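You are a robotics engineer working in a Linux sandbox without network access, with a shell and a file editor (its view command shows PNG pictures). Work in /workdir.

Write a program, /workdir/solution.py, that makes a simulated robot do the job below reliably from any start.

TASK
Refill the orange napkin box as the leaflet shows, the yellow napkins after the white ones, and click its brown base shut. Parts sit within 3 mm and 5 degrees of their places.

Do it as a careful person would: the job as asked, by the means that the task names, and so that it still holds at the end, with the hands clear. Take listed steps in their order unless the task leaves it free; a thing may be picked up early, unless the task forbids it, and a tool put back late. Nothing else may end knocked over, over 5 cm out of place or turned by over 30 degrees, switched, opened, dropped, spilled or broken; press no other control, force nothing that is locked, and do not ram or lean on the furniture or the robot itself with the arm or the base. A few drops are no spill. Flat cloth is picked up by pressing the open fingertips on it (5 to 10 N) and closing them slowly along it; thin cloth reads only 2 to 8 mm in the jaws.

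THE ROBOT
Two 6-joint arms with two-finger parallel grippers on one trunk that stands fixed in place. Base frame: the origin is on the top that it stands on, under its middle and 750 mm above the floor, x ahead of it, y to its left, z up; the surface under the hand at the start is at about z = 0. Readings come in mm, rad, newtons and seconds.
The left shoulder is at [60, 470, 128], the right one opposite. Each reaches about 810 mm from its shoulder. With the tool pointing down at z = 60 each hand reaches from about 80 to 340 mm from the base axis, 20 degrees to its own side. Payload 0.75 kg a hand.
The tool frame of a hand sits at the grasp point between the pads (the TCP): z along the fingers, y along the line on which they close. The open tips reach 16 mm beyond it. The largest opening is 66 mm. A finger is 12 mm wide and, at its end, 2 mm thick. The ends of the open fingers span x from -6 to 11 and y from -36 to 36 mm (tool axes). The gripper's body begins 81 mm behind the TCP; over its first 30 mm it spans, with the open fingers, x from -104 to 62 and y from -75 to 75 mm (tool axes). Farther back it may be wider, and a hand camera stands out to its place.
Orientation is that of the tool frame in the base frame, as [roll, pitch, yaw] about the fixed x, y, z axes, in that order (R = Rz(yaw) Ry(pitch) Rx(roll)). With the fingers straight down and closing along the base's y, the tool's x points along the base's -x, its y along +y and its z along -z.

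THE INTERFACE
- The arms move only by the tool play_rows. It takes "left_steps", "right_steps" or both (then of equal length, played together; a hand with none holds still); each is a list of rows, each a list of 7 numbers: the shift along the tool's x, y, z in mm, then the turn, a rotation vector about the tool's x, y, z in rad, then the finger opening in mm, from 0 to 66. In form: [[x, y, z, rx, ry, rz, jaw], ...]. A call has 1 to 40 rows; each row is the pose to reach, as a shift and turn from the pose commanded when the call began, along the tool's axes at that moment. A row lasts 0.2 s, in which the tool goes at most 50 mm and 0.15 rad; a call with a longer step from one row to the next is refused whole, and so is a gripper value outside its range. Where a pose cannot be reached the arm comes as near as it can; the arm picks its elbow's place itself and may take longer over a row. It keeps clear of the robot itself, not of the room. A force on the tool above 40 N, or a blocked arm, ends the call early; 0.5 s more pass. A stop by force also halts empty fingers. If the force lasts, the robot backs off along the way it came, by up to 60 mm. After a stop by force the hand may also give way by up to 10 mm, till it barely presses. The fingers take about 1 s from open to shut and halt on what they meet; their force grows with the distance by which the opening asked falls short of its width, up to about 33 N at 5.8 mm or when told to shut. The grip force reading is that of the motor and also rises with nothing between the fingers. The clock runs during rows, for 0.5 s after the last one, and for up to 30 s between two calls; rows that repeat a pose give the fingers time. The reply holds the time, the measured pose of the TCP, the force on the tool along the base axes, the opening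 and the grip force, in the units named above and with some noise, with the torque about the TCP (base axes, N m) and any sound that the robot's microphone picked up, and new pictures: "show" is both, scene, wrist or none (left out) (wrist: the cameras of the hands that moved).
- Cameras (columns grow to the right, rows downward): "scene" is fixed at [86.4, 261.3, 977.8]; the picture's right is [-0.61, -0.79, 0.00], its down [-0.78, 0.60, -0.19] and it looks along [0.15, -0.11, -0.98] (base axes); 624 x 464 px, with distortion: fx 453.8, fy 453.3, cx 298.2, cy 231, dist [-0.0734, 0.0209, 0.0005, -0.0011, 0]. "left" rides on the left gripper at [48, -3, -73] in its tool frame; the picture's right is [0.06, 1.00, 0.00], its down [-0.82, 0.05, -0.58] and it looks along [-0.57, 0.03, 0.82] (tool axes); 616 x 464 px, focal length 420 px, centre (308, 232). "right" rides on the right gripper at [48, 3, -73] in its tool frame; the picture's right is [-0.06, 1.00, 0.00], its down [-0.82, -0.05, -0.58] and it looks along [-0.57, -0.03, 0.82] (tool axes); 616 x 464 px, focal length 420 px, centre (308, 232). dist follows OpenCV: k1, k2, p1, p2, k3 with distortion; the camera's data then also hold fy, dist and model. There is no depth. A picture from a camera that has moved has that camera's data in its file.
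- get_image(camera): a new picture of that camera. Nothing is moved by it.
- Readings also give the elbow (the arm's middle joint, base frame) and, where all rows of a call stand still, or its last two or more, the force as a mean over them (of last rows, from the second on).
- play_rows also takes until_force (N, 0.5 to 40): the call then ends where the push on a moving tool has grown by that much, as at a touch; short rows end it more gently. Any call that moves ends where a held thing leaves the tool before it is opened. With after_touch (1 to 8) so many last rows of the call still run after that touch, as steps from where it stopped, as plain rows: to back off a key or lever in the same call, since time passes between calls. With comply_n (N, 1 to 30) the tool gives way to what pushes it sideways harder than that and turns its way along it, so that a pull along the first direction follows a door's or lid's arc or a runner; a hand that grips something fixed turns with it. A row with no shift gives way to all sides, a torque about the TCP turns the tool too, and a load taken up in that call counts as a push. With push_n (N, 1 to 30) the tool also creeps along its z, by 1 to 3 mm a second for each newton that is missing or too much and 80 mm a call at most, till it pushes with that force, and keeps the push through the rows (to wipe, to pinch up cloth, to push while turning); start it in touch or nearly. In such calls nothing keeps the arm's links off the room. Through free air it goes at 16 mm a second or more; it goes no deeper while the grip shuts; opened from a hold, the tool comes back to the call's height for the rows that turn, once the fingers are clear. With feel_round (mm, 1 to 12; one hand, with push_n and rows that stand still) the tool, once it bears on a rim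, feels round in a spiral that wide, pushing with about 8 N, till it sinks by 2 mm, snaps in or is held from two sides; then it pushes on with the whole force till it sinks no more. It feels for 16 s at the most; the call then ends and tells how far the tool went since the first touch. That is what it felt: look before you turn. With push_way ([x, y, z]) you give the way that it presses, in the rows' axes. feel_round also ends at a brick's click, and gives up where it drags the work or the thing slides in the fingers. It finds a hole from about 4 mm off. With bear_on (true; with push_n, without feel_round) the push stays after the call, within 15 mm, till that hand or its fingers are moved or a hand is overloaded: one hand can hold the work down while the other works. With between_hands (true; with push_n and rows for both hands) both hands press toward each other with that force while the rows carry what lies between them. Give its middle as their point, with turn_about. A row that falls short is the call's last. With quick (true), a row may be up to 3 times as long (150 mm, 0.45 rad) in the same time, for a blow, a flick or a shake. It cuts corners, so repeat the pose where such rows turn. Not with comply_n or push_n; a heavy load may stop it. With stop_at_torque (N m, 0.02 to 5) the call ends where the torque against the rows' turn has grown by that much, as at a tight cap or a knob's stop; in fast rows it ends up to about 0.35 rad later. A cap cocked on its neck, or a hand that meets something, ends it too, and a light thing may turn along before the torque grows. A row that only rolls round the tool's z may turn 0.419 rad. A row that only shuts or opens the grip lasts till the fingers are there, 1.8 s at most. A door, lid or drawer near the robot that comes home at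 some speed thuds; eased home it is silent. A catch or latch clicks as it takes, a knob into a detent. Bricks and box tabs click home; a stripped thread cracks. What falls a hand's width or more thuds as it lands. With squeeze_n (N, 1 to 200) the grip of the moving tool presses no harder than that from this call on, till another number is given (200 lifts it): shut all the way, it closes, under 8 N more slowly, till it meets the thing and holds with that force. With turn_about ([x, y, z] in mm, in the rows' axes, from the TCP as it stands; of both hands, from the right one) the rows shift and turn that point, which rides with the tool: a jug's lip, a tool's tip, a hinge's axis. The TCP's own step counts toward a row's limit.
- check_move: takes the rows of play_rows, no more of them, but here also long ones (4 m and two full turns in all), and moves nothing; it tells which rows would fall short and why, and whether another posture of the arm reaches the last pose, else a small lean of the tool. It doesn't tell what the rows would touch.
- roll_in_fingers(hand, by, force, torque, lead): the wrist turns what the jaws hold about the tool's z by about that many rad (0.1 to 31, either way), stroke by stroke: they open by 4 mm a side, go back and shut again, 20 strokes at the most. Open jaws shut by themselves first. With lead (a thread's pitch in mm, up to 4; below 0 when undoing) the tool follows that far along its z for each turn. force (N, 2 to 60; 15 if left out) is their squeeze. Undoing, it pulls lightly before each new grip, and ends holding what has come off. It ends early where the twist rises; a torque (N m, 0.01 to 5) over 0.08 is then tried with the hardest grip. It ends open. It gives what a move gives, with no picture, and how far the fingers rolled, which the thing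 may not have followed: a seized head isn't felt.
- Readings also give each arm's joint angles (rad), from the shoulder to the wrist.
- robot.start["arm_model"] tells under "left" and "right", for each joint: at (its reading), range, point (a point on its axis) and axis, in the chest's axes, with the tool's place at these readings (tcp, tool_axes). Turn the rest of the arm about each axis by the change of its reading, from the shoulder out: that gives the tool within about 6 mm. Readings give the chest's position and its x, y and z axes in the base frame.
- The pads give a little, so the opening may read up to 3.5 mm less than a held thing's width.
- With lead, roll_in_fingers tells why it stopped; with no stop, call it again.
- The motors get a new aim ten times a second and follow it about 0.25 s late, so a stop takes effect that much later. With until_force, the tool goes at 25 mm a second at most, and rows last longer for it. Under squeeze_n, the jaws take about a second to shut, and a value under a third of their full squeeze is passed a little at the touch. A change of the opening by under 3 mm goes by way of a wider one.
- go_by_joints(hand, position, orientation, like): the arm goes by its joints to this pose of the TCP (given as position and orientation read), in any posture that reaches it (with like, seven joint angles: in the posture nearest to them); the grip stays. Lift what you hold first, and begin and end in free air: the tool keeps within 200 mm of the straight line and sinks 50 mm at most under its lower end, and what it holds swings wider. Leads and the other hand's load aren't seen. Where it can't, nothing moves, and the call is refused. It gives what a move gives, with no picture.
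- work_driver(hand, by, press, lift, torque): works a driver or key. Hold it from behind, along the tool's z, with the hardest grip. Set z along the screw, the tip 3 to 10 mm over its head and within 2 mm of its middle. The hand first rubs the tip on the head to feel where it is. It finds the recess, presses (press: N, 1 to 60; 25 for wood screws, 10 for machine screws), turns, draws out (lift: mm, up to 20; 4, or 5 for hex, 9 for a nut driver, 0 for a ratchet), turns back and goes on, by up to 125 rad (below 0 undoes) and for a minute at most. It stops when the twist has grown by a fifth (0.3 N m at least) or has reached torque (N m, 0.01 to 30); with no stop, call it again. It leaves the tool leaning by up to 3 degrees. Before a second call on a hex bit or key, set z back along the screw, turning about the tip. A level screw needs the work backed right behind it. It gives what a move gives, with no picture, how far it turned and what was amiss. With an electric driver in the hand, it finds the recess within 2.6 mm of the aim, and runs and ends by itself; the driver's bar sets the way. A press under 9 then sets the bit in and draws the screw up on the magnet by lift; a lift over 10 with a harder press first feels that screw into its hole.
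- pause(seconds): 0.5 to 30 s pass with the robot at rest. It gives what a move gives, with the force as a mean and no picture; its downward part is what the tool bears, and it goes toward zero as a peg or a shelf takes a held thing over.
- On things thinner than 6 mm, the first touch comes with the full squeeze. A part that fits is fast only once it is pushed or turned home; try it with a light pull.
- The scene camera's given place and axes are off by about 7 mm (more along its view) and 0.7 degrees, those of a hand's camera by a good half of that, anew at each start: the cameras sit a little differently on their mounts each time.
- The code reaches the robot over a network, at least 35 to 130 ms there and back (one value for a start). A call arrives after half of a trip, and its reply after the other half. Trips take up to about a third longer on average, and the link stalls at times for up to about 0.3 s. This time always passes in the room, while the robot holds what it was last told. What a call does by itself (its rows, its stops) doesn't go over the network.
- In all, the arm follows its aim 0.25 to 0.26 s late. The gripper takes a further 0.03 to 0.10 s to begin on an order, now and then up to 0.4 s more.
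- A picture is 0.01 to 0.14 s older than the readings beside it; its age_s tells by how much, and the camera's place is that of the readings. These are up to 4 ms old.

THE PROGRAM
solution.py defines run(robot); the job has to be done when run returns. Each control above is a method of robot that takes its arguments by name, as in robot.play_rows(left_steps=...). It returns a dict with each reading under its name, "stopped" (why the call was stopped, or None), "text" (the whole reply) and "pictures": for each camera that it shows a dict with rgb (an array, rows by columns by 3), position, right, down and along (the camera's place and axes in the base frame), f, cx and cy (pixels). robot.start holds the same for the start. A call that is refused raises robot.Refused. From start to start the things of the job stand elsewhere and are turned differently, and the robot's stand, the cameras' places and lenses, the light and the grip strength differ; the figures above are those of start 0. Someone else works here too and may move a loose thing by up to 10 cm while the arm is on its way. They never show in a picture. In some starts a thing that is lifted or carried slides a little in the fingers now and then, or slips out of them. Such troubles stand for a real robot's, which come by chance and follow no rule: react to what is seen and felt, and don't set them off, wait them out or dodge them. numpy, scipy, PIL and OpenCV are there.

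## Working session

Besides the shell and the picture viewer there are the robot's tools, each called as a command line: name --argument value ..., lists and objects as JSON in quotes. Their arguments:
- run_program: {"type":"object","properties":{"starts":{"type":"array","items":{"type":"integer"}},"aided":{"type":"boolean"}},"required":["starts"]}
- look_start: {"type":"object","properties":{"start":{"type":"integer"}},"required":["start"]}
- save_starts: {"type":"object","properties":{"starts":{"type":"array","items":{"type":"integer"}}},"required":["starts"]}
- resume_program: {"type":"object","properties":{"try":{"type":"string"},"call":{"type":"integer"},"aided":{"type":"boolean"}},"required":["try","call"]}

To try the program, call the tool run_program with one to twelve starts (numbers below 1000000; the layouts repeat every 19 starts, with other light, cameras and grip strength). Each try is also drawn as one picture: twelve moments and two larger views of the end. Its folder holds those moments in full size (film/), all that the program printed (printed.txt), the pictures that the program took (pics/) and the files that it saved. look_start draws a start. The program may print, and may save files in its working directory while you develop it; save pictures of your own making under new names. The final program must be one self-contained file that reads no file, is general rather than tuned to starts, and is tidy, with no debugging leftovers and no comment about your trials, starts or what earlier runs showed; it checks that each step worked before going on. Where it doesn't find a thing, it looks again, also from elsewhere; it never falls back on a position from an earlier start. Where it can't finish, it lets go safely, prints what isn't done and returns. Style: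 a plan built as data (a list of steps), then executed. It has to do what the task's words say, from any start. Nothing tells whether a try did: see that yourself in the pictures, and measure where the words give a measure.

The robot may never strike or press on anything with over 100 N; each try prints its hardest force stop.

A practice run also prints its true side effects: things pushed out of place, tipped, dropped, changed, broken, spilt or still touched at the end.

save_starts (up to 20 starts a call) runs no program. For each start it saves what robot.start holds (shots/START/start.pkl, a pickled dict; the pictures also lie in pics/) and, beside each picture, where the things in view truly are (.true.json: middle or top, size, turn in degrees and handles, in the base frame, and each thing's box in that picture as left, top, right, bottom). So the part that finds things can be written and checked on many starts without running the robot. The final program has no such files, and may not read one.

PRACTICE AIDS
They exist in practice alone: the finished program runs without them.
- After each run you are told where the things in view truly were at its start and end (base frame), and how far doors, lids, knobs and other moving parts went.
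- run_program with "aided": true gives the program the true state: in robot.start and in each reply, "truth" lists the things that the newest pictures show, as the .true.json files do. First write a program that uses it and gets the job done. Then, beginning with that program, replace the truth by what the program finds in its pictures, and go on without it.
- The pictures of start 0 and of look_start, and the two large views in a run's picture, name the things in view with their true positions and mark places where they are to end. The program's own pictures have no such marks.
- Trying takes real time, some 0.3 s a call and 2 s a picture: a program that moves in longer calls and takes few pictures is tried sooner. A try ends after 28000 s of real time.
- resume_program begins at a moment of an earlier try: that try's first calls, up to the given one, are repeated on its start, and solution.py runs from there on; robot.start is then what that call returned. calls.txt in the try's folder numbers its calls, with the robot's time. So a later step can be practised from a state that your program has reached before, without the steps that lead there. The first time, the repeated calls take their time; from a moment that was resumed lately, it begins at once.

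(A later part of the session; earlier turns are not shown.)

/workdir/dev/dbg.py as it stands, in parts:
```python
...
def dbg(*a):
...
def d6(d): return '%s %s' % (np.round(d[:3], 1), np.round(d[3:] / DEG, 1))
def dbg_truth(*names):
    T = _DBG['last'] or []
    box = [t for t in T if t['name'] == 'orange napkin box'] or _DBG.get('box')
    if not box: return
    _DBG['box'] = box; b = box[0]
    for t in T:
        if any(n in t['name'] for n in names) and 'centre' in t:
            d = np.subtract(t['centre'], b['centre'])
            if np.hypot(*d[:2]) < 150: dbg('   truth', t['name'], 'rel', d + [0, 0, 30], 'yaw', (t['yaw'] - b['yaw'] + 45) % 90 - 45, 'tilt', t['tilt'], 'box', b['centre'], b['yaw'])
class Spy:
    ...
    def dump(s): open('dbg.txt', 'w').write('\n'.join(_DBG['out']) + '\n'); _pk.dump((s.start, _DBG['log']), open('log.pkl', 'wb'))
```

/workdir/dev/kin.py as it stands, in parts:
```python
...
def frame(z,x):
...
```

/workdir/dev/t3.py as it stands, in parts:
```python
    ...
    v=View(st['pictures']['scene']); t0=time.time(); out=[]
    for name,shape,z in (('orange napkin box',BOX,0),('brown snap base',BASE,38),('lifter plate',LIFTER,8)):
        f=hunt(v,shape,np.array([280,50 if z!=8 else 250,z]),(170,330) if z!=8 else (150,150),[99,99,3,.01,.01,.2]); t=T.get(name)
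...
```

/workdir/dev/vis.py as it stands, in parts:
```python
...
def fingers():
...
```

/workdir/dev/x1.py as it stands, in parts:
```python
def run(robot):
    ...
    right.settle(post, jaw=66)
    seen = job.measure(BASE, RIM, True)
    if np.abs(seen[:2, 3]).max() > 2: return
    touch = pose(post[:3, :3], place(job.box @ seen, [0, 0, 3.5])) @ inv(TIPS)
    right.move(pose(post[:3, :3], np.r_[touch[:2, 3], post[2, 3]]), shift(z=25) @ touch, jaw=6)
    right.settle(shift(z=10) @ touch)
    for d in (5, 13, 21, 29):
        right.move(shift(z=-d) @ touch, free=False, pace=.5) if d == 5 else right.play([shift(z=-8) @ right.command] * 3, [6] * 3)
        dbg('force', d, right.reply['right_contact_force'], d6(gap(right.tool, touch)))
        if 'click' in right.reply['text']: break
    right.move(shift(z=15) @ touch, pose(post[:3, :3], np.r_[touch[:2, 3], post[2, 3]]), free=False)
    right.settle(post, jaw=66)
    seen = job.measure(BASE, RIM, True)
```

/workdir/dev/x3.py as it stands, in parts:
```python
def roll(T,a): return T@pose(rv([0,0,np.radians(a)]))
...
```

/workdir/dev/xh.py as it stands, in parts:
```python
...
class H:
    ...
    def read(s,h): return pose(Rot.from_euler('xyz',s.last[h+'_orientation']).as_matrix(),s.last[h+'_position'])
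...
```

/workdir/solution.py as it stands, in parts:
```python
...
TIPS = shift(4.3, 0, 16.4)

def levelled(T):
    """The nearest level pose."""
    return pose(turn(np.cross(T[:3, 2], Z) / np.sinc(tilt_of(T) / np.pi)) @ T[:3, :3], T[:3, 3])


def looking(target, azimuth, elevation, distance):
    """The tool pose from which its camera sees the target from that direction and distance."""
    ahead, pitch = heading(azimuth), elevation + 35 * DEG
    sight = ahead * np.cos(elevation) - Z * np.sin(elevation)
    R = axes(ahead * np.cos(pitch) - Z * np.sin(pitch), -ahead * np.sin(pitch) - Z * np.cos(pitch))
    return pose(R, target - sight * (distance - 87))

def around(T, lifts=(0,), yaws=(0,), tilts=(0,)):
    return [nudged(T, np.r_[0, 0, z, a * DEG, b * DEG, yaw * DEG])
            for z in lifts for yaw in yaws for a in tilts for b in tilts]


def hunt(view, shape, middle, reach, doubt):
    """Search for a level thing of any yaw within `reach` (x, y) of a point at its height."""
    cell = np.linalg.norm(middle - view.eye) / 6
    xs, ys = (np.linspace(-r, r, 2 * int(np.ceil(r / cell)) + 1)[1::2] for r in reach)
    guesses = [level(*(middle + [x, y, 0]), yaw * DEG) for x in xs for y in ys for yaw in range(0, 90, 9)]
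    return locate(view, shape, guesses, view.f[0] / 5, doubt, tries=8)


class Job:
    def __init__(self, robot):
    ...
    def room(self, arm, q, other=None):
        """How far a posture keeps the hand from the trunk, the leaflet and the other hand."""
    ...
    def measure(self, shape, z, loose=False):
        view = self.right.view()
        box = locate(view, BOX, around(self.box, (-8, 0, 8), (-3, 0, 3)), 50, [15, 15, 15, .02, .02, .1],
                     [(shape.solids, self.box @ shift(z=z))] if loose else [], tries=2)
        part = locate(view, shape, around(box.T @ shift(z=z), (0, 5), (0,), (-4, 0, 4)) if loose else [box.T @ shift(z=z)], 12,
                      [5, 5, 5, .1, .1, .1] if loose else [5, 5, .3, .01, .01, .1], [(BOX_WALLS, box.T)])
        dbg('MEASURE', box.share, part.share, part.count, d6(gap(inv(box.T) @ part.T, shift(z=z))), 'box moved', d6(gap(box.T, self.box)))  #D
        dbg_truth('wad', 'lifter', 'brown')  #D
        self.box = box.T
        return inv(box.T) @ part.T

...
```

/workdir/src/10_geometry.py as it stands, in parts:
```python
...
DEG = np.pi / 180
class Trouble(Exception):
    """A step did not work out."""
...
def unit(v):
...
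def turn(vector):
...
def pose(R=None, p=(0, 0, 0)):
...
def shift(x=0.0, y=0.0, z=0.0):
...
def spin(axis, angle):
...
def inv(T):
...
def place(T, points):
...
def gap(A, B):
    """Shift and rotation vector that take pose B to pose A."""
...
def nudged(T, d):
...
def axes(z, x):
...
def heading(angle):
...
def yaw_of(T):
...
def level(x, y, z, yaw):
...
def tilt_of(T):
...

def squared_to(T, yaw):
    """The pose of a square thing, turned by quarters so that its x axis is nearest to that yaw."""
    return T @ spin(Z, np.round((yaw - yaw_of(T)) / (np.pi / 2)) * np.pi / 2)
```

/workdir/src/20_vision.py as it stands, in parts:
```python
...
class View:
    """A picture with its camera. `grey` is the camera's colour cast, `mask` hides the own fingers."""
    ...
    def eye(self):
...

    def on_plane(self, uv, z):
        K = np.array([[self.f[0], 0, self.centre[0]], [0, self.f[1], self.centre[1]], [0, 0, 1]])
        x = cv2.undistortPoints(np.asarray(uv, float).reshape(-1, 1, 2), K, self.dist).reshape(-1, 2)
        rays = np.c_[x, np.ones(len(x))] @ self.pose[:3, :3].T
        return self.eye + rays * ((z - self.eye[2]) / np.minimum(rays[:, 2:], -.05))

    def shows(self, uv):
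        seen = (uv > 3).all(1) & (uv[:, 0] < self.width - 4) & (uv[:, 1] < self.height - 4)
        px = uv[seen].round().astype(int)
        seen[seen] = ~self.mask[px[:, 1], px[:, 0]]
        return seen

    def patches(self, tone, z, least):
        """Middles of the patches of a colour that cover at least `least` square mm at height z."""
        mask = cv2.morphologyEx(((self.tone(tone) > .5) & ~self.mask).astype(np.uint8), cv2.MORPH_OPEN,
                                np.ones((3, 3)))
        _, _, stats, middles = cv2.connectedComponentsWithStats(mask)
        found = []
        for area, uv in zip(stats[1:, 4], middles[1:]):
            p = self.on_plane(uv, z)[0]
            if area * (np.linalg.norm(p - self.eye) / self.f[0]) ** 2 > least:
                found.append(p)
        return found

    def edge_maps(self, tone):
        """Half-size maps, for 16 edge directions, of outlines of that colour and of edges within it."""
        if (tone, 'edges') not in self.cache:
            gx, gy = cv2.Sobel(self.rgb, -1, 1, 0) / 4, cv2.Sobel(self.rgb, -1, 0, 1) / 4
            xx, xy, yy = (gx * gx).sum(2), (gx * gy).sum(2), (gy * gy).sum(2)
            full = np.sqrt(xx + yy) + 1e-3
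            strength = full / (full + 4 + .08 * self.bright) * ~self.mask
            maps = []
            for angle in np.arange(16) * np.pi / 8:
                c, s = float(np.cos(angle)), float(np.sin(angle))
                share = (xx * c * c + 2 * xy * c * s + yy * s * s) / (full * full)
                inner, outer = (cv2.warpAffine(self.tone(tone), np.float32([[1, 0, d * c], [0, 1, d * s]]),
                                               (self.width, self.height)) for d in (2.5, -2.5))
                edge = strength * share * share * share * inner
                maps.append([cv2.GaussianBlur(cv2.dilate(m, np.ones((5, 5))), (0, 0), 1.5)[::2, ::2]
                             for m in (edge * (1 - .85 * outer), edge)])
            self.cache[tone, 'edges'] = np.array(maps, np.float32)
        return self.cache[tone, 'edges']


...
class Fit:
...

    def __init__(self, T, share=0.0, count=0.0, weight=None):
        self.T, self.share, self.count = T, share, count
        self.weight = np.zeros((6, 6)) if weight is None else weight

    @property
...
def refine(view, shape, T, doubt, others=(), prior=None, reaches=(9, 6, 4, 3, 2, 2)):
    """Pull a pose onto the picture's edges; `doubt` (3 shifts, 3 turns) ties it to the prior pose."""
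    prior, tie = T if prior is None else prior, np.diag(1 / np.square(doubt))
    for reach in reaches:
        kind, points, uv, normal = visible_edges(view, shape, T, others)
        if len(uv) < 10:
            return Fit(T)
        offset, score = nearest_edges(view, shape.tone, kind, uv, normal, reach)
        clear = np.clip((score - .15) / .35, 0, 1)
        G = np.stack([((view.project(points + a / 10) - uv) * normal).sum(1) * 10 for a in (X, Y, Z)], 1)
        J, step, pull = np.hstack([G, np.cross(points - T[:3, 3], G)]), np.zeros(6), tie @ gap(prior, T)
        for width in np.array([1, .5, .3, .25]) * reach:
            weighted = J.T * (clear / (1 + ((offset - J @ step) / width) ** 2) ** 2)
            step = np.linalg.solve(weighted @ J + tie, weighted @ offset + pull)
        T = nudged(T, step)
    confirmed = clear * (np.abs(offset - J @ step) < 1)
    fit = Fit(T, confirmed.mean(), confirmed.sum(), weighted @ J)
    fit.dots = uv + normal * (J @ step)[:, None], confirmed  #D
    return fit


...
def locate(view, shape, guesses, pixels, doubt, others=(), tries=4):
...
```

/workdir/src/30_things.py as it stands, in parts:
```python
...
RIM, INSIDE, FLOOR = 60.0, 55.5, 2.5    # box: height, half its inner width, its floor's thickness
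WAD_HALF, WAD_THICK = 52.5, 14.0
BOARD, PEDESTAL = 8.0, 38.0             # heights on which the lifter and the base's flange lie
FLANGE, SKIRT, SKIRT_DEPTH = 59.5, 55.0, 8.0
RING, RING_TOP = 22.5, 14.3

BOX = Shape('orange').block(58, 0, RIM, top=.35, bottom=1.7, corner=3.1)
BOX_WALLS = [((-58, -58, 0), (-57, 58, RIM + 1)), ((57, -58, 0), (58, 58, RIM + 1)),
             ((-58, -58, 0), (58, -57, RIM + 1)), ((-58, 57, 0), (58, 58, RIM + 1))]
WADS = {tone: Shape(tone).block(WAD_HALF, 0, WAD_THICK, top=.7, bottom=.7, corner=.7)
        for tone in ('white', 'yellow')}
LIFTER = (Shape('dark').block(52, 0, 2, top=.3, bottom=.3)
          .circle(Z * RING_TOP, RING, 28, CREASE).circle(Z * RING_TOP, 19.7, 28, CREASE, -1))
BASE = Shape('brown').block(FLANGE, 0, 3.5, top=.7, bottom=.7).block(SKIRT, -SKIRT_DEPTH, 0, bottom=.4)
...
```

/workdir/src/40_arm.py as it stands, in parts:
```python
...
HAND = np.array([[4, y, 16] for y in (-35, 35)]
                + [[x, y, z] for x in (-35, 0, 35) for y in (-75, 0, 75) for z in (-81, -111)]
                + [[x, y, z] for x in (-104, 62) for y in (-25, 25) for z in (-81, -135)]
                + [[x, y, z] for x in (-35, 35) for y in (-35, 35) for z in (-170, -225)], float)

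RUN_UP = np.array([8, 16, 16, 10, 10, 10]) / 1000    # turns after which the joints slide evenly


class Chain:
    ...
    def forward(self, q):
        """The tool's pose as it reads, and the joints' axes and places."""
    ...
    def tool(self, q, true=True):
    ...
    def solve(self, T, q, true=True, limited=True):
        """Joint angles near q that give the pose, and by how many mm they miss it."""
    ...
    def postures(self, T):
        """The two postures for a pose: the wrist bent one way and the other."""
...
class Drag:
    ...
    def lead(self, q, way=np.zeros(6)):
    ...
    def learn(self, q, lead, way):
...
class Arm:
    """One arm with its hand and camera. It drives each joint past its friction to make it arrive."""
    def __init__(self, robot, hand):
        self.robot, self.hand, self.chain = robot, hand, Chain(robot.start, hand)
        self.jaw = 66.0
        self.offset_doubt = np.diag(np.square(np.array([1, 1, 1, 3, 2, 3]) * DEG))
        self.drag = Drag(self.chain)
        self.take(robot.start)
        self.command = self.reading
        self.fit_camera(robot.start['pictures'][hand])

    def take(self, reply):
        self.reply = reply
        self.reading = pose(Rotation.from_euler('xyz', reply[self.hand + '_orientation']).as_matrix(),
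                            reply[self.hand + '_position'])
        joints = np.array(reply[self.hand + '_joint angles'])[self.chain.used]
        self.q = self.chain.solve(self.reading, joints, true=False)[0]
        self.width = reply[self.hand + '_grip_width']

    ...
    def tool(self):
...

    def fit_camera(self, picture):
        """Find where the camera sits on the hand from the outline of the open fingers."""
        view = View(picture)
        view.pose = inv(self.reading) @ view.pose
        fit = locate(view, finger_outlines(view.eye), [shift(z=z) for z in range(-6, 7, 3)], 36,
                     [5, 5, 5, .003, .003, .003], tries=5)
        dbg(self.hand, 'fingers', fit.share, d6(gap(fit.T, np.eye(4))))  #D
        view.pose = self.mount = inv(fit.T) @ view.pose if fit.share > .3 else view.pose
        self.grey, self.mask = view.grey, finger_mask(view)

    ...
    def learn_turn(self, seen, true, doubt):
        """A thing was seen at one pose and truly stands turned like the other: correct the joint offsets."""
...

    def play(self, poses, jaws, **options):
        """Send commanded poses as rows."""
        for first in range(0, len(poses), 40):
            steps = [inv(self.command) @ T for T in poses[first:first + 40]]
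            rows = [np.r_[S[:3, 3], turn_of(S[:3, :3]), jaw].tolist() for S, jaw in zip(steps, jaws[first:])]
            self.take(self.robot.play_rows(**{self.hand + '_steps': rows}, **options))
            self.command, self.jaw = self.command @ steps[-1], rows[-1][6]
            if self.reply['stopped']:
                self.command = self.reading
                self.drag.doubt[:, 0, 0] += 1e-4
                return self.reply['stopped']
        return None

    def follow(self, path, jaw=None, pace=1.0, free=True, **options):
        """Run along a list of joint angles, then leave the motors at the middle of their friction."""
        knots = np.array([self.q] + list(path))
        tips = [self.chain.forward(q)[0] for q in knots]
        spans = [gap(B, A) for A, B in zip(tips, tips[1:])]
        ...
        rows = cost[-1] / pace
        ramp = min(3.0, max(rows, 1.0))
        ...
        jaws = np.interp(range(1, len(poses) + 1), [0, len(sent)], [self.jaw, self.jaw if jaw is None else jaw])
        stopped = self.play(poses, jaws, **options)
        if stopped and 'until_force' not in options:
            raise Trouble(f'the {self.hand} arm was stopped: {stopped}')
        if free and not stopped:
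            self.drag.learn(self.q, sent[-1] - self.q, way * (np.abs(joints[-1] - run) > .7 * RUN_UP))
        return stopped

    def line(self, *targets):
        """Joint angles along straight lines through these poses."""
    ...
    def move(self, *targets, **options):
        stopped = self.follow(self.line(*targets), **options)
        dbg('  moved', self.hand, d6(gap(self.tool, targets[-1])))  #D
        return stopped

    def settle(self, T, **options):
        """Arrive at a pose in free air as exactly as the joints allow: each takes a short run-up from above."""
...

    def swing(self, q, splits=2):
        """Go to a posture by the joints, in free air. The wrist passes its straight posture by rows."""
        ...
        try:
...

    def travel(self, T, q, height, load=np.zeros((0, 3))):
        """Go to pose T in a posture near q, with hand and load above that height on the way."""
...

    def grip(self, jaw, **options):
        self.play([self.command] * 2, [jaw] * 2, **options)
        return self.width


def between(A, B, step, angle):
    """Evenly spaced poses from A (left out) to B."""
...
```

View /workdir/v/a.png

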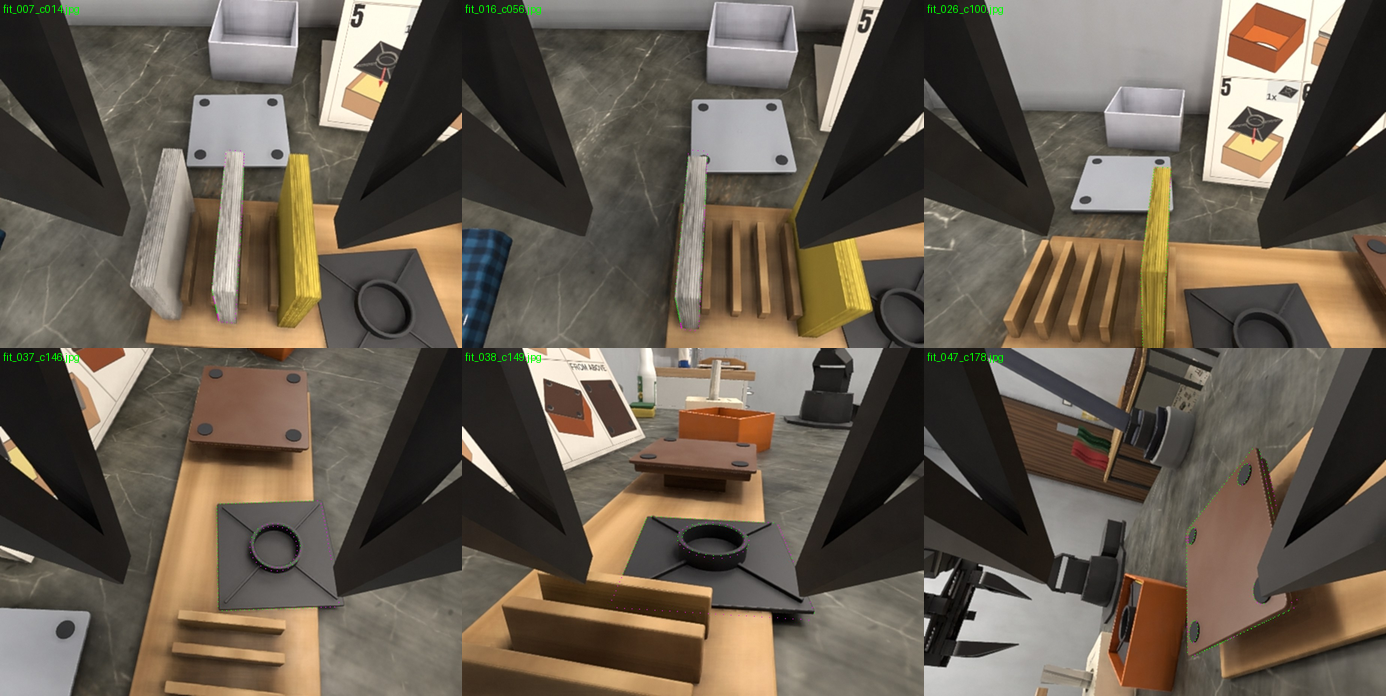

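```bash
cd /workdir && grep -E '^\[(2[1-8]|6[3-9]|7[0-2]|10[7-9]|11[0-8]|15[6-9]|16[0-7])\]' runs/008*/dbg.txt | cut -c1-140 | sed -e 's/\[ */[/g' -e 's/  */ /g' | awk '/watch/{sub(/watch.*\|/,"w");} {print}'; cat > /tmp/a.py <<'E'
exec(open('/workdir/dev/lib.py').read())
L=[]
for k in range(19):
    T={}
    for f in glob.glob(f'shots/{k}/pics/*.true.json'):
        j=json.load(open(f)); j=j if isinstance(j,list) else j.get('things',j)
        for t in j: T[t['name']]=t
    b,f,ba,li=T['orange napkin box'],T.get('full napkin box'),T['brown snap base'],T['lifter plate']
    L.append((b['centre'],b['yaw'],ba['centre'],ba['yaw'],li['centre'],li['yaw'],f['centre']))
    print(k,b['centre'][:2],(b['yaw']+115)%90-115,'full',np.subtract(f['centre'],b['centre'])[:2],np.hypot(*np.subtract(f['centre'],b['centre'])[:2]).round(),'base',np.subtract(ba['centre'],b['centre'])[:2])
pickle.dump(L,open('dev/layouts.pkl','wb'))
E
python3 /tmp/a.py
```

```text
[21] settled left [0.2 1. -0.4] [0.1 0.1 0.5]
[22] w 0.74 76.58 [-1.5 3.8 12.4] [-0.2 0.1 0.1]
[23] settled left [1. -0.5 -0.2] [-0. 0. -0.1]
[24] w 0.82 80.17 [0.2 -1. -0.9] [0.5 -0. 0.2]
[24] steer miss [0.5 1.7 -1.1] [-0.2 0.3 0. ]
[25] settled left [-0.9 0.5 0.5] [0. 0. 0.1]
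[26] w 0.81 79.46 [0.2 -0. -0.1] [-0. 0. -0.]
[26] steer miss [-0.1 -0.8 0.5] [-0.1 -0.1 0. ]
[27] moved left [-0.4 -0.3 -0.8] [0. 0.1 -0.3]
[28] w 0.97 61.4 [1.3 -1.1 -0.4] [0.4 0.2 0.4]
[28] rest [0.9 1.3 -0.9] [-0.5 0.3 0.1]
[63] settled left [0.5 0.1 0.2] [-0.1 -0. -0.1]
[64] w 0.59 61.28 [0.6 -7. -2. ] [-1.4 -0.1 -0.4]
[65] settled left [1. -0.2 -0.2] [-0. -0.2 0.2]
[66] w 0.67 69.51 [0. -0.8 -0.6] [0.3 -0.3 -0.2]
[66] steer miss [0.2 1.7 -0.9] [0.3 0.4 0. ]
[67] settled left [1.8 0.5 -0.3] [-0.1 0. 0.1]
[68] w 0.64 66.2 [-0. 0.1 0.4] [-0.3 -0.1 -0.2]
[68] steer miss [-1.4 1.4 0.1] [0.3 -0.4 -0.1]
[69] settled left [-0.7 0.7 -0.3] [0.3 -0.1 0.3]
[70] w 0.67 69.94 [-0.1 -0.3 -0.1] [0.1 0.3 0.2]
[70] steer miss [-0.1 -0.7 -0.6] [-0.3 0.3 0.5]
[71] moved left [0.1 -0.4 0.8] [-0. 0.4 -0.2]
[72] w 0.96 62.67 [0.9 -0.7 -0.7] [0.4 -0.6 -0.2]
[72] rest [0.6 1. 0.4] [-0.1 0.4 -0.5]
[107] settled left [1. -0.6 1.7] [-0.3 0. 0.2]
[108] w 0.96 96.0 [-1. 15.4 3.6] [0.3 0.5 0.4]
[109] settled left [0.8 -0.4 -0.5] [0.2 0.2 0.3]
[110] w 0.85 86.28 [1.4 0.9 -0.2] [-2.6 1. -0.7]
[110] steer miss [-1.7 1.8 -0.8] [0.2 -2.7 -0.4]
[111] settled left [-0.4 1. -1.5] [0.1 0.3 -0. ]
[112] w 0.99 102.0 [-1.6 -0.9 0.1] [1.5 -0.6 0.4]
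[112] steer miss [0.9 -1.9 -1.5] [-0.5 1.5 0.4]
[113] settled left [0.7 0. 0.3] [-0.2 -0.1 -0.1]
[114] w 0.93 95.0 [0.8 0.8 -0.3] [-1. 0.7 0. ]
[114] steer miss [-1.3 1. 0.1] [0.1 -1.3 -0. ]
[115] settled left [0.1 1.3 0.7] [-0. 0.1 -0. ]
[116] w 0.95 97.0 [-0.4 -0.6 -0. ] [0.7 -0.4 0. ]
[116] steer miss [-0.4 -0.7 0.7] [-0. 0.8 -0. ]
[117] moved left [-0.1 -1.1 0.4] [-0. -0.1 0.1]
[118] w 0.94 64.09 [0.7 -0.9 -0.4] [1.3 -0.8 -0.1]
[118] rest [0.3 1.6 0.1] [0.2 1.5 0. ]
[156] settled left [-0.7 0.2 0.2] [-0. 0.2 -0.1]
[157] w 0.78 87.74 [1.8 -6.9 -10.6] [1.2 0.2 -0.1]
[158] settled left [-1.5 -1.2 -0.5] [-0. 0. -0.4]
[159] w 0.87 86.68 [-1.1 0.7 1.6] [0.5 0.3 0.1]
[159] steer miss [-1.8 -1.8 1.4] [0.3 0.7 -0.4]
[160] settled left [0.4 0.4 0.5] [0.1 0.2 0.2]
[161] w 0.81 81.0 [0.7 0.7 0. ] [-0.3 0.3 0.2]
[161] steer miss [2.5 0.2 5. ] [-0.4 0.5 0.4]
[162] settled left [-0. -0.1 -1.7] [0.1 -0.1 0. ]
[163] w 0.81 77.75 [-1. 0.4 -2.2] [0.4 -0.1 -0.2]
[163] steer miss [-0.9 -0.2 -3.5] [0.5 0.1 -0.1]
[164] settled left [1. 1.6 1.2] [-0.2 0. -0. ]
[165] w 0.8 78.0 [0.4 -0.2 0. ] [-1.1 -0.9 0.3]
[165] steer miss [0.7 1.8 1.6] [-0.5 -1.2 0.2]
[166] moved left [1.2 -2. 3.5] [-0.4 -0.4 -0.1]
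[167] w 0.97 71.0 [0.8 -0.9 -0.7] [0.5 0.9 -0.4]
[167] rest [3.3 -1.6 2.7] [-0.2 0.4 -0.5]
0 [305.0, -72.0] -30.0 full [  45. -168.] 174.0 base [ 21. 224.]
1 [273.0, -48.0] -103.0 full [  27. -192.] 194.0 base [-21. 213.]
2 [208.0, -71.0] -54.0 full [  92. -169.] 192.0 base [ 52. 194.]
3 [221.0, -128.0] -61.0 full [ 129. -162.] 207.0 base [ 89. 201.]
4 [264.0, -95.0] -75.0 full [  36. -195.] 198.0 base [ -3. 202.]
5 [261.0, -56.0] -52.0 full [  39. -184.] 188.0 base [  7. 215.]
6 [270.0, -95.0] -55.0 full [  80. -195.] 211.0 base [ 31. 197.]
7 [260.0, -104.0] -100.0 full [  40. -186.] 190.0 base [ 16. 210.]
8 [227.0, -100.0] -95.0 full [  73. -190.] 204.0 base [ 43. 181.]
9 [211.0, -47.0] -80.0 full [ 139. -193.] 238.0 base [ 74. 191.]
10 [236.0, -81.0] -114.0 full [  64. -209.] 219.0 base [ 31. 178.]
11 [175.0, -116.0] -84.0 full [ 125. -174.] 214.0 base [100. 220.]
12 [229.0, -112.0] -31.0 full [  71. -178.] 192.0 base [ 30. 197.]
13 [259.0, -107.0] -35.0 full [  41. -183.] 188.0 base [ 11. 191.]
14 [339.0, -72.0] -113.0 full [  11. -168.] 168.0 base [-18. 195.]
15 [254.0, -29.0] -100.0 full [  96. -211.] 232.0 base [ 59. 179.]
16 [334.0, -40.0] -82.0 full [  16. -200.] 201.0 base [-31. 193.]
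17 [224.0, -131.0] -101.0 full [  76. -159.] 176.0 base [ 46. 209.]
18 [268.0, -55.0] -38.0 full [  82. -185.] 202.0 base [ 42. 199.]
```

```bash
cd /workdir && grep -E '(settled|moved) right' runs/008*/dbg.txt | sed -e 's/\[ */[/g' -e 's/  */ /g' | awk '{printf "%s %s %s %s %s | ", $1,substr($2,1,1),$4,$5,$6}'; echo; cat dev/jl.py; cat dev/fr.py
```

```text
[4] s [-0.1 -0.5 -0.7] | [10] s [-0.4 1.6 0.7] | [36] m [0.1 0.3 1.6] | [37] s [-0.5 -0.6 0. | [38] m [2.1 2.8 6.7] | [39] m [0.4 0.1 -1.7] | [40] m [0.7 -0.7 -0.3] | [41] s [1.2 2.3 -4.6] | [43] m [0.6 1.1 3.5] | [44] s [0.1 -0.1 0.6] | [45] m [-0.6 1.4 5.4] | [46] m [0.1 -0.9 -1.9] | [47] m [-0. 0.7 -0.9] | [48] s [-0.3 -0. -4. | [51] s [-0.8 -0.7 5.5] | [80] m [-0.3 0.3 0.3] | [81] s [0.8 -0.4 -0.4] | [82] m [1.1 2.2 8.3] | [83] m [-0.6 0. -2.5] | [84] m [-0.7 0.4 -0.7] | [85] s [-0.1 1.1 -3.6] | [87] m [-0.7 -0.6 3. | [88] s [-0.1 -0. 2.2] | [89] m [1.9 3.3 8.4] | [90] m [1.5 1.5 -2.1] | [91] m [0.4 0.9 -0.6] | [92] s [-0.1 1.2 -2.5] | [95] s [-1.8 -0.5 4.2] | [126] m [0.5 -0.2 -1. | [127] s [0.7 -1.6 0.6] | [128] m [0.9 1.2 3.7] | [129] m [0.2 0.2 -3.4] | [130] m [1.4 0.1 -1.8] | [131] s [0.3 1.4 -1.8] | [133] m [-0.3 -0.4 0.3] | [134] s [0.5 0.7 2. | [135] m [0.4 0.5 3.4] | [136] m [-0.5 0.3 -0.8] | [137] m [-0.8 0.9 0.1] | [138] s [-0.2 1.2 -1.8] | [141] s [0.1 0.2 -1.8] | [173] s [-0.8 -0.6 3.8] | 
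exec(open('dev/lib.py').read())
run,hand,a,b=sys.argv[1],sys.argv[2],int(sys.argv[3]),int(sys.argv[4])
st,L=pickle.load(open(glob.glob(f'runs/{run}*')[0]+'/log.pkl','rb'))
ch=Chain(st,hand); np.set_printoptions(precision=1,suppress=True,linewidth=220,formatter={'float':'{:6.1f}'.format})
rd=lambda r:pose(Rotation.from_euler('xyz',r[hand+'_orientation']).as_matrix(),r[hand+'_position'])
C=rd(st); q=np.array(st[hand+'_joint angles'])[ch.used]
for i,(n,k,r) in enumerate(L):
    if n=='go_by_joints' and k['hand']==hand: C=pose(Rotation.from_euler('xyz',k['orientation']).as_matrix(),k['position']); P=C
    elif n=='play_rows' and hand+'_steps' in k:
        S=[C@pose(turn(x[3:6]),x[:3]) for x in k[hand+'_steps']]; C=S[-1]; P=S[-2] if len(S)>1 else C
    else: continue
    q0=q; q=ch.solve(rd(r),np.array(r[hand+'_joint angles'])[ch.used],False)[0]
    if a<=i+1<=b: print(i+1,n[:4],len(k.get(hand+'_steps',[])),'moved',np.clip((q-q0)*1000,-999,999),'peak-q',(ch.solve(P,q,False)[0]-q)*1000,'rest-q',(ch.solve(C,q,False)[0]-q)*1000,np.array(r[hand+'_contact_force']))
exec(open('dev/lib.py').read())
np.set_printoptions(precision=1,suppress=True,linewidth=220,formatter={'float':'{:6.1f}'.format})
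def collect(d,hand):
    st,L=pickle.load(open(d+'/log.pkl','rb')); ch=Chain(st,hand)
    rd=lambda r:pose(Rotation.from_euler('xyz',r[hand+'_orientation']).as_matrix(),r[hand+'_position'])
    C=rd(st); q=np.array(st[hand+'_joint angles'])[ch.used]; out=[]
    for i,(n,k,r) in enumerate(L):
        if n=='go_by_joints' and k['hand']==hand: C=pose(Rotation.from_euler('xyz',k['orientation']).as_matrix(),k['position']); P=C; S=None
        elif n=='play_rows' and hand+'_steps' in k:
            S=[C@pose(turn(x[3:6]),x[:3]) for x in k[hand+'_steps']]; C=S[-1]; P=S[-2] if len(S)>1 else C
        else: continue
        q0=q; q=ch.solve(rd(r),np.array(r[hand+'_joint angles'])[ch.used],False)[0]
        if r['stopped']: break
        if S is None or len(S)<5 or abs(q[4])<.3: continue
        qp=ch.solve(P,q,False)[0]; way=np.sign(np.round((qp-ch.solve(C,q,False)[0])/.0012))
        T,ax,pt=ch.forward(q); pts=[pt[2],pt[4],place(T,[-10,0,-100])]
        load=np.array([[np.cross(ax[j],p-pt[j])[2]*(j<lim)/100 for p,lim in zip(pts,(2,3,6))] for j in range(6)])
        out.append((q-q0,way,(qp-q)*1000,load))
    return out
D={(d,h):collect(d,h) for p in sys.argv[1:] for d in sorted(glob.glob(f'runs/{p}*')) for h in('left','right')}
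for j in range(6):
    A=[];y=[];G=[]
    for g,(key,rows) in enumerate(D.items()):
        for mv,way,res,load in rows:
            if mv[j]*way[j]>.012: l=load[j]; A.append(np.r_[1,l,way[j],way[j]*np.abs(l[2])]); y.append(res[j]); G.append(g)
    A=np.array(A);y=np.array(y);G=np.array(G); x=np.linalg.solve(A.T@A+np.eye(6)*.05,A.T@y)
    print(j,len(y),x,'rms %.1f'%(A@x-y).std())
    if len(D)>2:
        for g,key in enumerate(D):
            m=G==g
            if m.sum()>8:
                B=np.c_[np.ones(m.sum()),A[m,:4]@x[:4],A[m,4:]@x[4:]]; z=np.linalg.solve(B.T@B+np.eye(3)*.5,B.T@(y[m]-A[m]@x)); print('     ',key,m.sum(),'%.1f %.2f %.2f'%tuple(z),'rms %.1f'%(B@z-y[m]+A[m]@x).std())
```

```bash
cd /workdir && cp src/50_job.py dev/old_job.py && python3 - <<'E'
s=open('src/40_arm.py').read()
a=s.index("    def travel(self"); b=s.index("    def grip(self")
s=s[:a]+'''    def press(self, force):
        """Lean straight down on what the fingertips touch; the soft joints are wound up to give that force."""
        T, J = self.chain.tool(self.q)
        push = -force * Z
        torque = J.T @ np.r_[push, np.cross(T[:3, :3] @ TIPS[:3, 3], push)] / 1000
        target = self.chain.forward(self.q + self.drag.lead(self.q) + SOFTNESS * torque)[0]
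        poses = between(self.command, target, 4, .02) + [target] * 2
        self.play(poses, [self.jaw] * len(poses))

'''+s[b:]
s=s.replace('''RUN_UP = np.array([8, 16, 16, 10, 10, 10]) / 1000    # turns after which the joints slide evenly
''','''TIPS = shift(4.3, 0, 16.4)      # the middle between the fingertips
FINGER_BLOCKS = [((-8, -20, -10), (16, 20, 18)), ((-22, -38, -81), (24, 38, -10)),
                 ((-104, -75, -140), (62, 75, -81))]

RUN_UP = np.array([8, 16, 16, 10, 10, 10]) / 1000           # turns after which the joints slide evenly
SOFTNESS = np.array([5, 3.5, 3.5, 15, 15, 15]) / 1000       # rad for each N m
''')
s=s.replace('''        self.jaw = 66.0
''','''        self.jaw, self.heard = 66.0, ''
''')
s=s.replace('''        self.reply = reply
''','''        self.reply = reply
        self.heard += ' '.join(line for line in reply['text'].splitlines() if line.startswith('heard'))
''')
s=s.replace('''    def fit_camera(self''','''    def body(self, q, load=()):
        """Points on the hand, on what it carries (tool frame) and along the forearm."""
        T, _, joints = self.chain.forward(q)
        return np.vstack([place(T, np.vstack([HAND, *load])), np.linspace(joints[2], joints[4], 6)])

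    def fit_camera(self''')
s=s.replace('''            if self.reply['stopped']:
                self.command = self.reading
                self.drag.doubt[:, 0, 0] += 1e-4
                return self.reply['stopped']
        return None
''','''            self.check()

    def check(self):
        if self.reply['stopped']:
            self.command = self.reading
            self.drag.doubt[:, 0, 0] += 1e-4
            raise Trouble(f'the {self.hand} arm was stopped: {self.reply["stopped"]}')
''')
s=s.replace('''        stopped = self.play(poses, jaws, **options)
        if stopped and 'until_force' not in options:
            raise Trouble(f'the {self.hand} arm was stopped: {stopped}')
        if free and not stopped:
            self.drag.learn(self.q, sent[-1] - self.q, way * (np.abs(joints[-1] - run) > .7 * RUN_UP))
        return stopped
''','''        self.play(poses, jaws)
        if np.linalg.norm(gap(self.reading, tips[-1])[:3]) > 25:
            raise Trouble(f'the {self.hand} arm fell short')
        if free:
            self.drag.learn(self.q, sent[-1] - self.q, way * (np.abs(joints[-1] - run) > .7 * RUN_UP))
''')
s=s.replace("pace=1.0, free=True, **options):","pace=1.0, free=True):").replace("def play(self, poses, jaws, **options):","def play(self, poses, jaws):").replace("rows}, **options))","rows}))")
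s=s.replace('''        stopped = self.follow(self.line(*targets), **options)
        dbg('  moved', self.hand, d6(gap(self.tool, targets[-1])))  #D
        return stopped
''','''        self.follow(self.line(*targets), **options)
        dbg('  moved', self.hand, d6(gap(self.tool, targets[-1])))  #D
''')
a=s.index("    def settle(self"); b=s.index("    def swing(self")
s=s[:a]+'''    def settle(self, T, within=np.inf, jaw=None):
        """Arrive at a pose in free air as exactly as the joints allow: each takes a short run-up from above."""
        for _ in range(3):
            path = self.line(T)
            down = np.linalg.lstsq(self.chain.tool(path[-1])[1], [0, 0, -1, 0, 0, 0], rcond=1e-5)[0]
            run_up = RUN_UP * np.where(down < -2e-4, -1, 1)
            self.follow(path[:-2] + [path[-1] - run_up, path[-1] - run_up, path[-1]], jaw)
            dbg('  settled', self.hand, d6(gap(self.tool, T)))  #D
            if np.linalg.norm(gap(self.tool, T)[:3]) < within:
                return

'''+s[b:]
s=s.replace('''        if self.reply['stopped']:
            self.command = self.reading
            raise Trouble(f'the {self.hand} arm was stopped: {self.reply["stopped"]}')

    def press''','''        self.check()

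    def press''')
s=s.replace('''    def grip(self, jaw, **options):
        self.play([self.command] * 2, [jaw] * 2, **options)
        return self.width
''','''    def grip(self, jaw):
        self.play([self.command] * 2, [jaw] * 2)
''')
open('src/40_arm.py','w').write(s)
s=open('src/10_geometry.py').read()
s=s.replace('''def squared_to(''','''def levelled(T):
    """The nearest level pose."""
    return pose(turn(np.cross(T[:3, 2], Z) / np.sinc(tilt_of(T) / np.pi)) @ T[:3, :3], T[:3, 3])


def quarters(T):
    return [T @ spin(Z, k * np.pi / 2) for k in range(4)]


def squared_to(''')
open('src/10_geometry.py','w').write(s)
s=open('src/20_vision.py').read()
a=s.index("    def on_plane("); b=s.index("    def shows(")
s=s[:a]+s[b:]
a=s.index("    def patches("); b=s.index("    def edge_maps(")
s=s[:a]+s[b:]
s=s.replace("count=0.0, weight=None):","count=0.0):").replace("        self.weight = np.zeros((6, 6)) if weight is None else weight\n","").replace("confirmed.sum(), weighted @ J)","confirmed.sum())")
s+='''
def around(T, lifts=(0,), yaws=(0,), tilts=(0,)):
    return [nudged(T, np.r_[0, 0, z, a * DEG, b * DEG, yaw * DEG])
            for z in lifts for yaw in yaws for a in tilts for b in tilts]


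def hunt(view, shape, middle, reach, doubt):
    """Search for a level thing of any yaw within `reach` (x, y) of a point at its height."""
    cell = np.linalg.norm(middle - view.eye) / 6
    xs, ys = (np.linspace(-r, r, 2 * int(np.ceil(r / cell)) + 1)[1::2] for r in reach)
    guesses = [level(*(middle + [x, y, 0]), yaw * DEG) for x in xs for y in ys for yaw in range(0, 90, 9)]
    return locate(view, shape, guesses, view.f[0] / 5, doubt, tries=8)

'''
open('src/20_vision.py','w').write(s)
E
cat > src/45_routes.py <<'E'


# ---------------------------------------------------------------- postures and routes

def looking(target, azimuth, elevation, distance):
    """The tool pose from which its camera sees the target from that direction and distance."""
    ahead, pitch = heading(azimuth), elevation + 35 * DEG
    sight = ahead * np.cos(elevation) - Z * np.sin(elevation)
    R = axes(ahead * np.cos(pitch) - Z * np.sin(pitch), -ahead * np.sin(pitch) - Z * np.cos(pitch))
    return pose(R, target - sight * (distance - 87))


class Room:
    """What stands about the arms. `board` is the refill board's frame: at its pedestal, x toward the rack."""

    def __init__(self, board):
        self.board = board

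    def crowding(self, points, other):
        """By how many mm these points come too near the trunk, the leaflet, the rack or the other arm."""
        x, y, z = points.T
        off_rack = np.maximum(np.abs(place(inv(self.board), points) - RACK_MIDDLE) - RACK_HALF, 0)
        return max(0, 105 - np.hypot(x, y).min(), (x - self.board[0, 3] - 80 - .5 * z).max(),
                   25 - np.linalg.norm(off_rack[2:], axis=1).min(),
                   75 - np.linalg.norm(points[:, None] - other, axis=2).min(initial=np.inf))

    def strain(self, arm, q, poses, other):
        """A cost for passing through the poses from posture q: low where the arm is at ease and has room."""
        cost = 0
        for T in poses:
            before, (q, miss) = q, arm.chain.solve(T, q)
            limit = np.minimum(q - arm.chain.low, arm.chain.high - q).min()
            cost = max(cost, miss + 12 * max(0, .45 - abs(q[4])) + 8 * max(0, .35 - limit) + max(0, .9 - q[2])
                       + self.crowding(arm.body(q), other) / 6 + np.abs(q - before).max())
        return cost + CROSS * (q[4] < 0)

    def rate(self, arm, poses, other=np.zeros((0, 3))):
        """The arm's postures for the first of these poses, each with its cost."""
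        return [(self.strain(arm, q, poses, other), q) for q in arm.chain.postures(poses[0])]

    def go(self, arm, options, other, height=150):
        """Travel to the first pose of the easiest list of poses; earlier lists are preferred."""
        cost, T, q = min(((cost + .2 * k + .3 * np.abs(q - arm.q).max(), poses[0], q)
                          for k, poses in enumerate(options) for cost, q in self.rate(arm, poses, other)),
                         key=lambda rated: rated[0])
        dbg('go', arm.hand, cost, (q / DEG).round())  #D
        if cost > 15:
            raise Trouble(f'the {arm.hand} arm cannot get there')
        self.travel(arm, T, q, other, height)

    def travel(self, arm, T, q, other, height, load=()):
        """Go to pose T in a posture near q, with hand and load above that height on the way."""
        routes = []
        for extra in (0, 40, 90):
            first, last = (arm.chain.solve(shift(z=max(0, height + extra - arm.body(k, load)[:, 2].min()))
                                           @ arm.chain.tool(k)[0], k)[0] for k in (arm.q, arm.chain.solve(T, q)[0]))
            for lean in (0, .25, .5):
                via = (first + last) / 2 - lean * np.eye(6)[1]
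                bodies = [arm.body(k, load) for k in np.vstack([np.linspace(first, via, 8), np.linspace(via, last, 8)])]
                cost = sum(max(0, height - 8 - b[:, 2].min()) + self.crowding(b, other) for b in bodies)
                routes.append((cost + extra / 5 + 30 * lean, first, [via, last] if lean else [last]))
        cost, first, stops = min(routes, key=lambda route: route[0])
        dbg('  route', cost, len(stops))  #D
        if np.abs(first - arm.q).max() > .01:
            arm.follow(np.linspace(arm.q, first, 4)[1:])
        for stop in stops:
            arm.swing(stop)
        arm.settle(T)


CROSS = 3
E
python3 - <<'E'
s=open('/workdir/src/30_things.py').read()
s=s.replace('''RING, RING_TOP = 22.5, 14.3
''','''RING, RING_TOP = 22.5, 14.3
RACK_MIDDLE, RACK_HALF = np.array([284, 0, 25]), np.array([70, 42, 25])     # from the pedestal's foot
STANDING = pose(axes(X, -Z), Z * 61) @ shift(z=-WAD_THICK / 2)      # a wad in the rack: its own x points down
''')
open('/workdir/src/30_things.py','w').write(s)
E
cat > src/50_job.py <<'E'


# ---------------------------------------------------------------- the job

class Job:
    """What is known of the scene, and the skills that all the steps share."""

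    def __init__(self, robot):
        self.robot = robot
        self.left, self.right = Arm(robot, 'left'), Arm(robot, 'right')
        self.room = self.box = None
        self.grip = None        # the left tool in the carried part's frame, as planned
        self.held = None        # the carried part in the left tool's frame, as seen
        self.way_back = None    # how to put the carried part down where it was
        self.setbacks = 0       # in the current step; each one changes the side from which the box is watched

    def others(self, arm):
        other = self.left if arm is self.right else self.right
        return other.body(other.q)

    def holding(self, part):
        return self.left.jaw == 0 and abs(self.left.width - part.width) < 4.5

    # ------------------------------------------------------------ looking

    def look_at(self, arm, target, elevation=55 * DEG):
        """Bring the open hand to where its camera has a point in view."""
        azimuth = np.arctan2(*(target - arm.chain.point[0])[1::-1])
        self.room.go(arm, [[looking(target, azimuth + a * DEG, e, 300)]
                           for e in (elevation, elevation - 15 * DEG) for a in (0, 30, -30)], self.others(arm))
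        if arm.jaw not in (0, 66):
            arm.grip(66)

    def park(self, arm):
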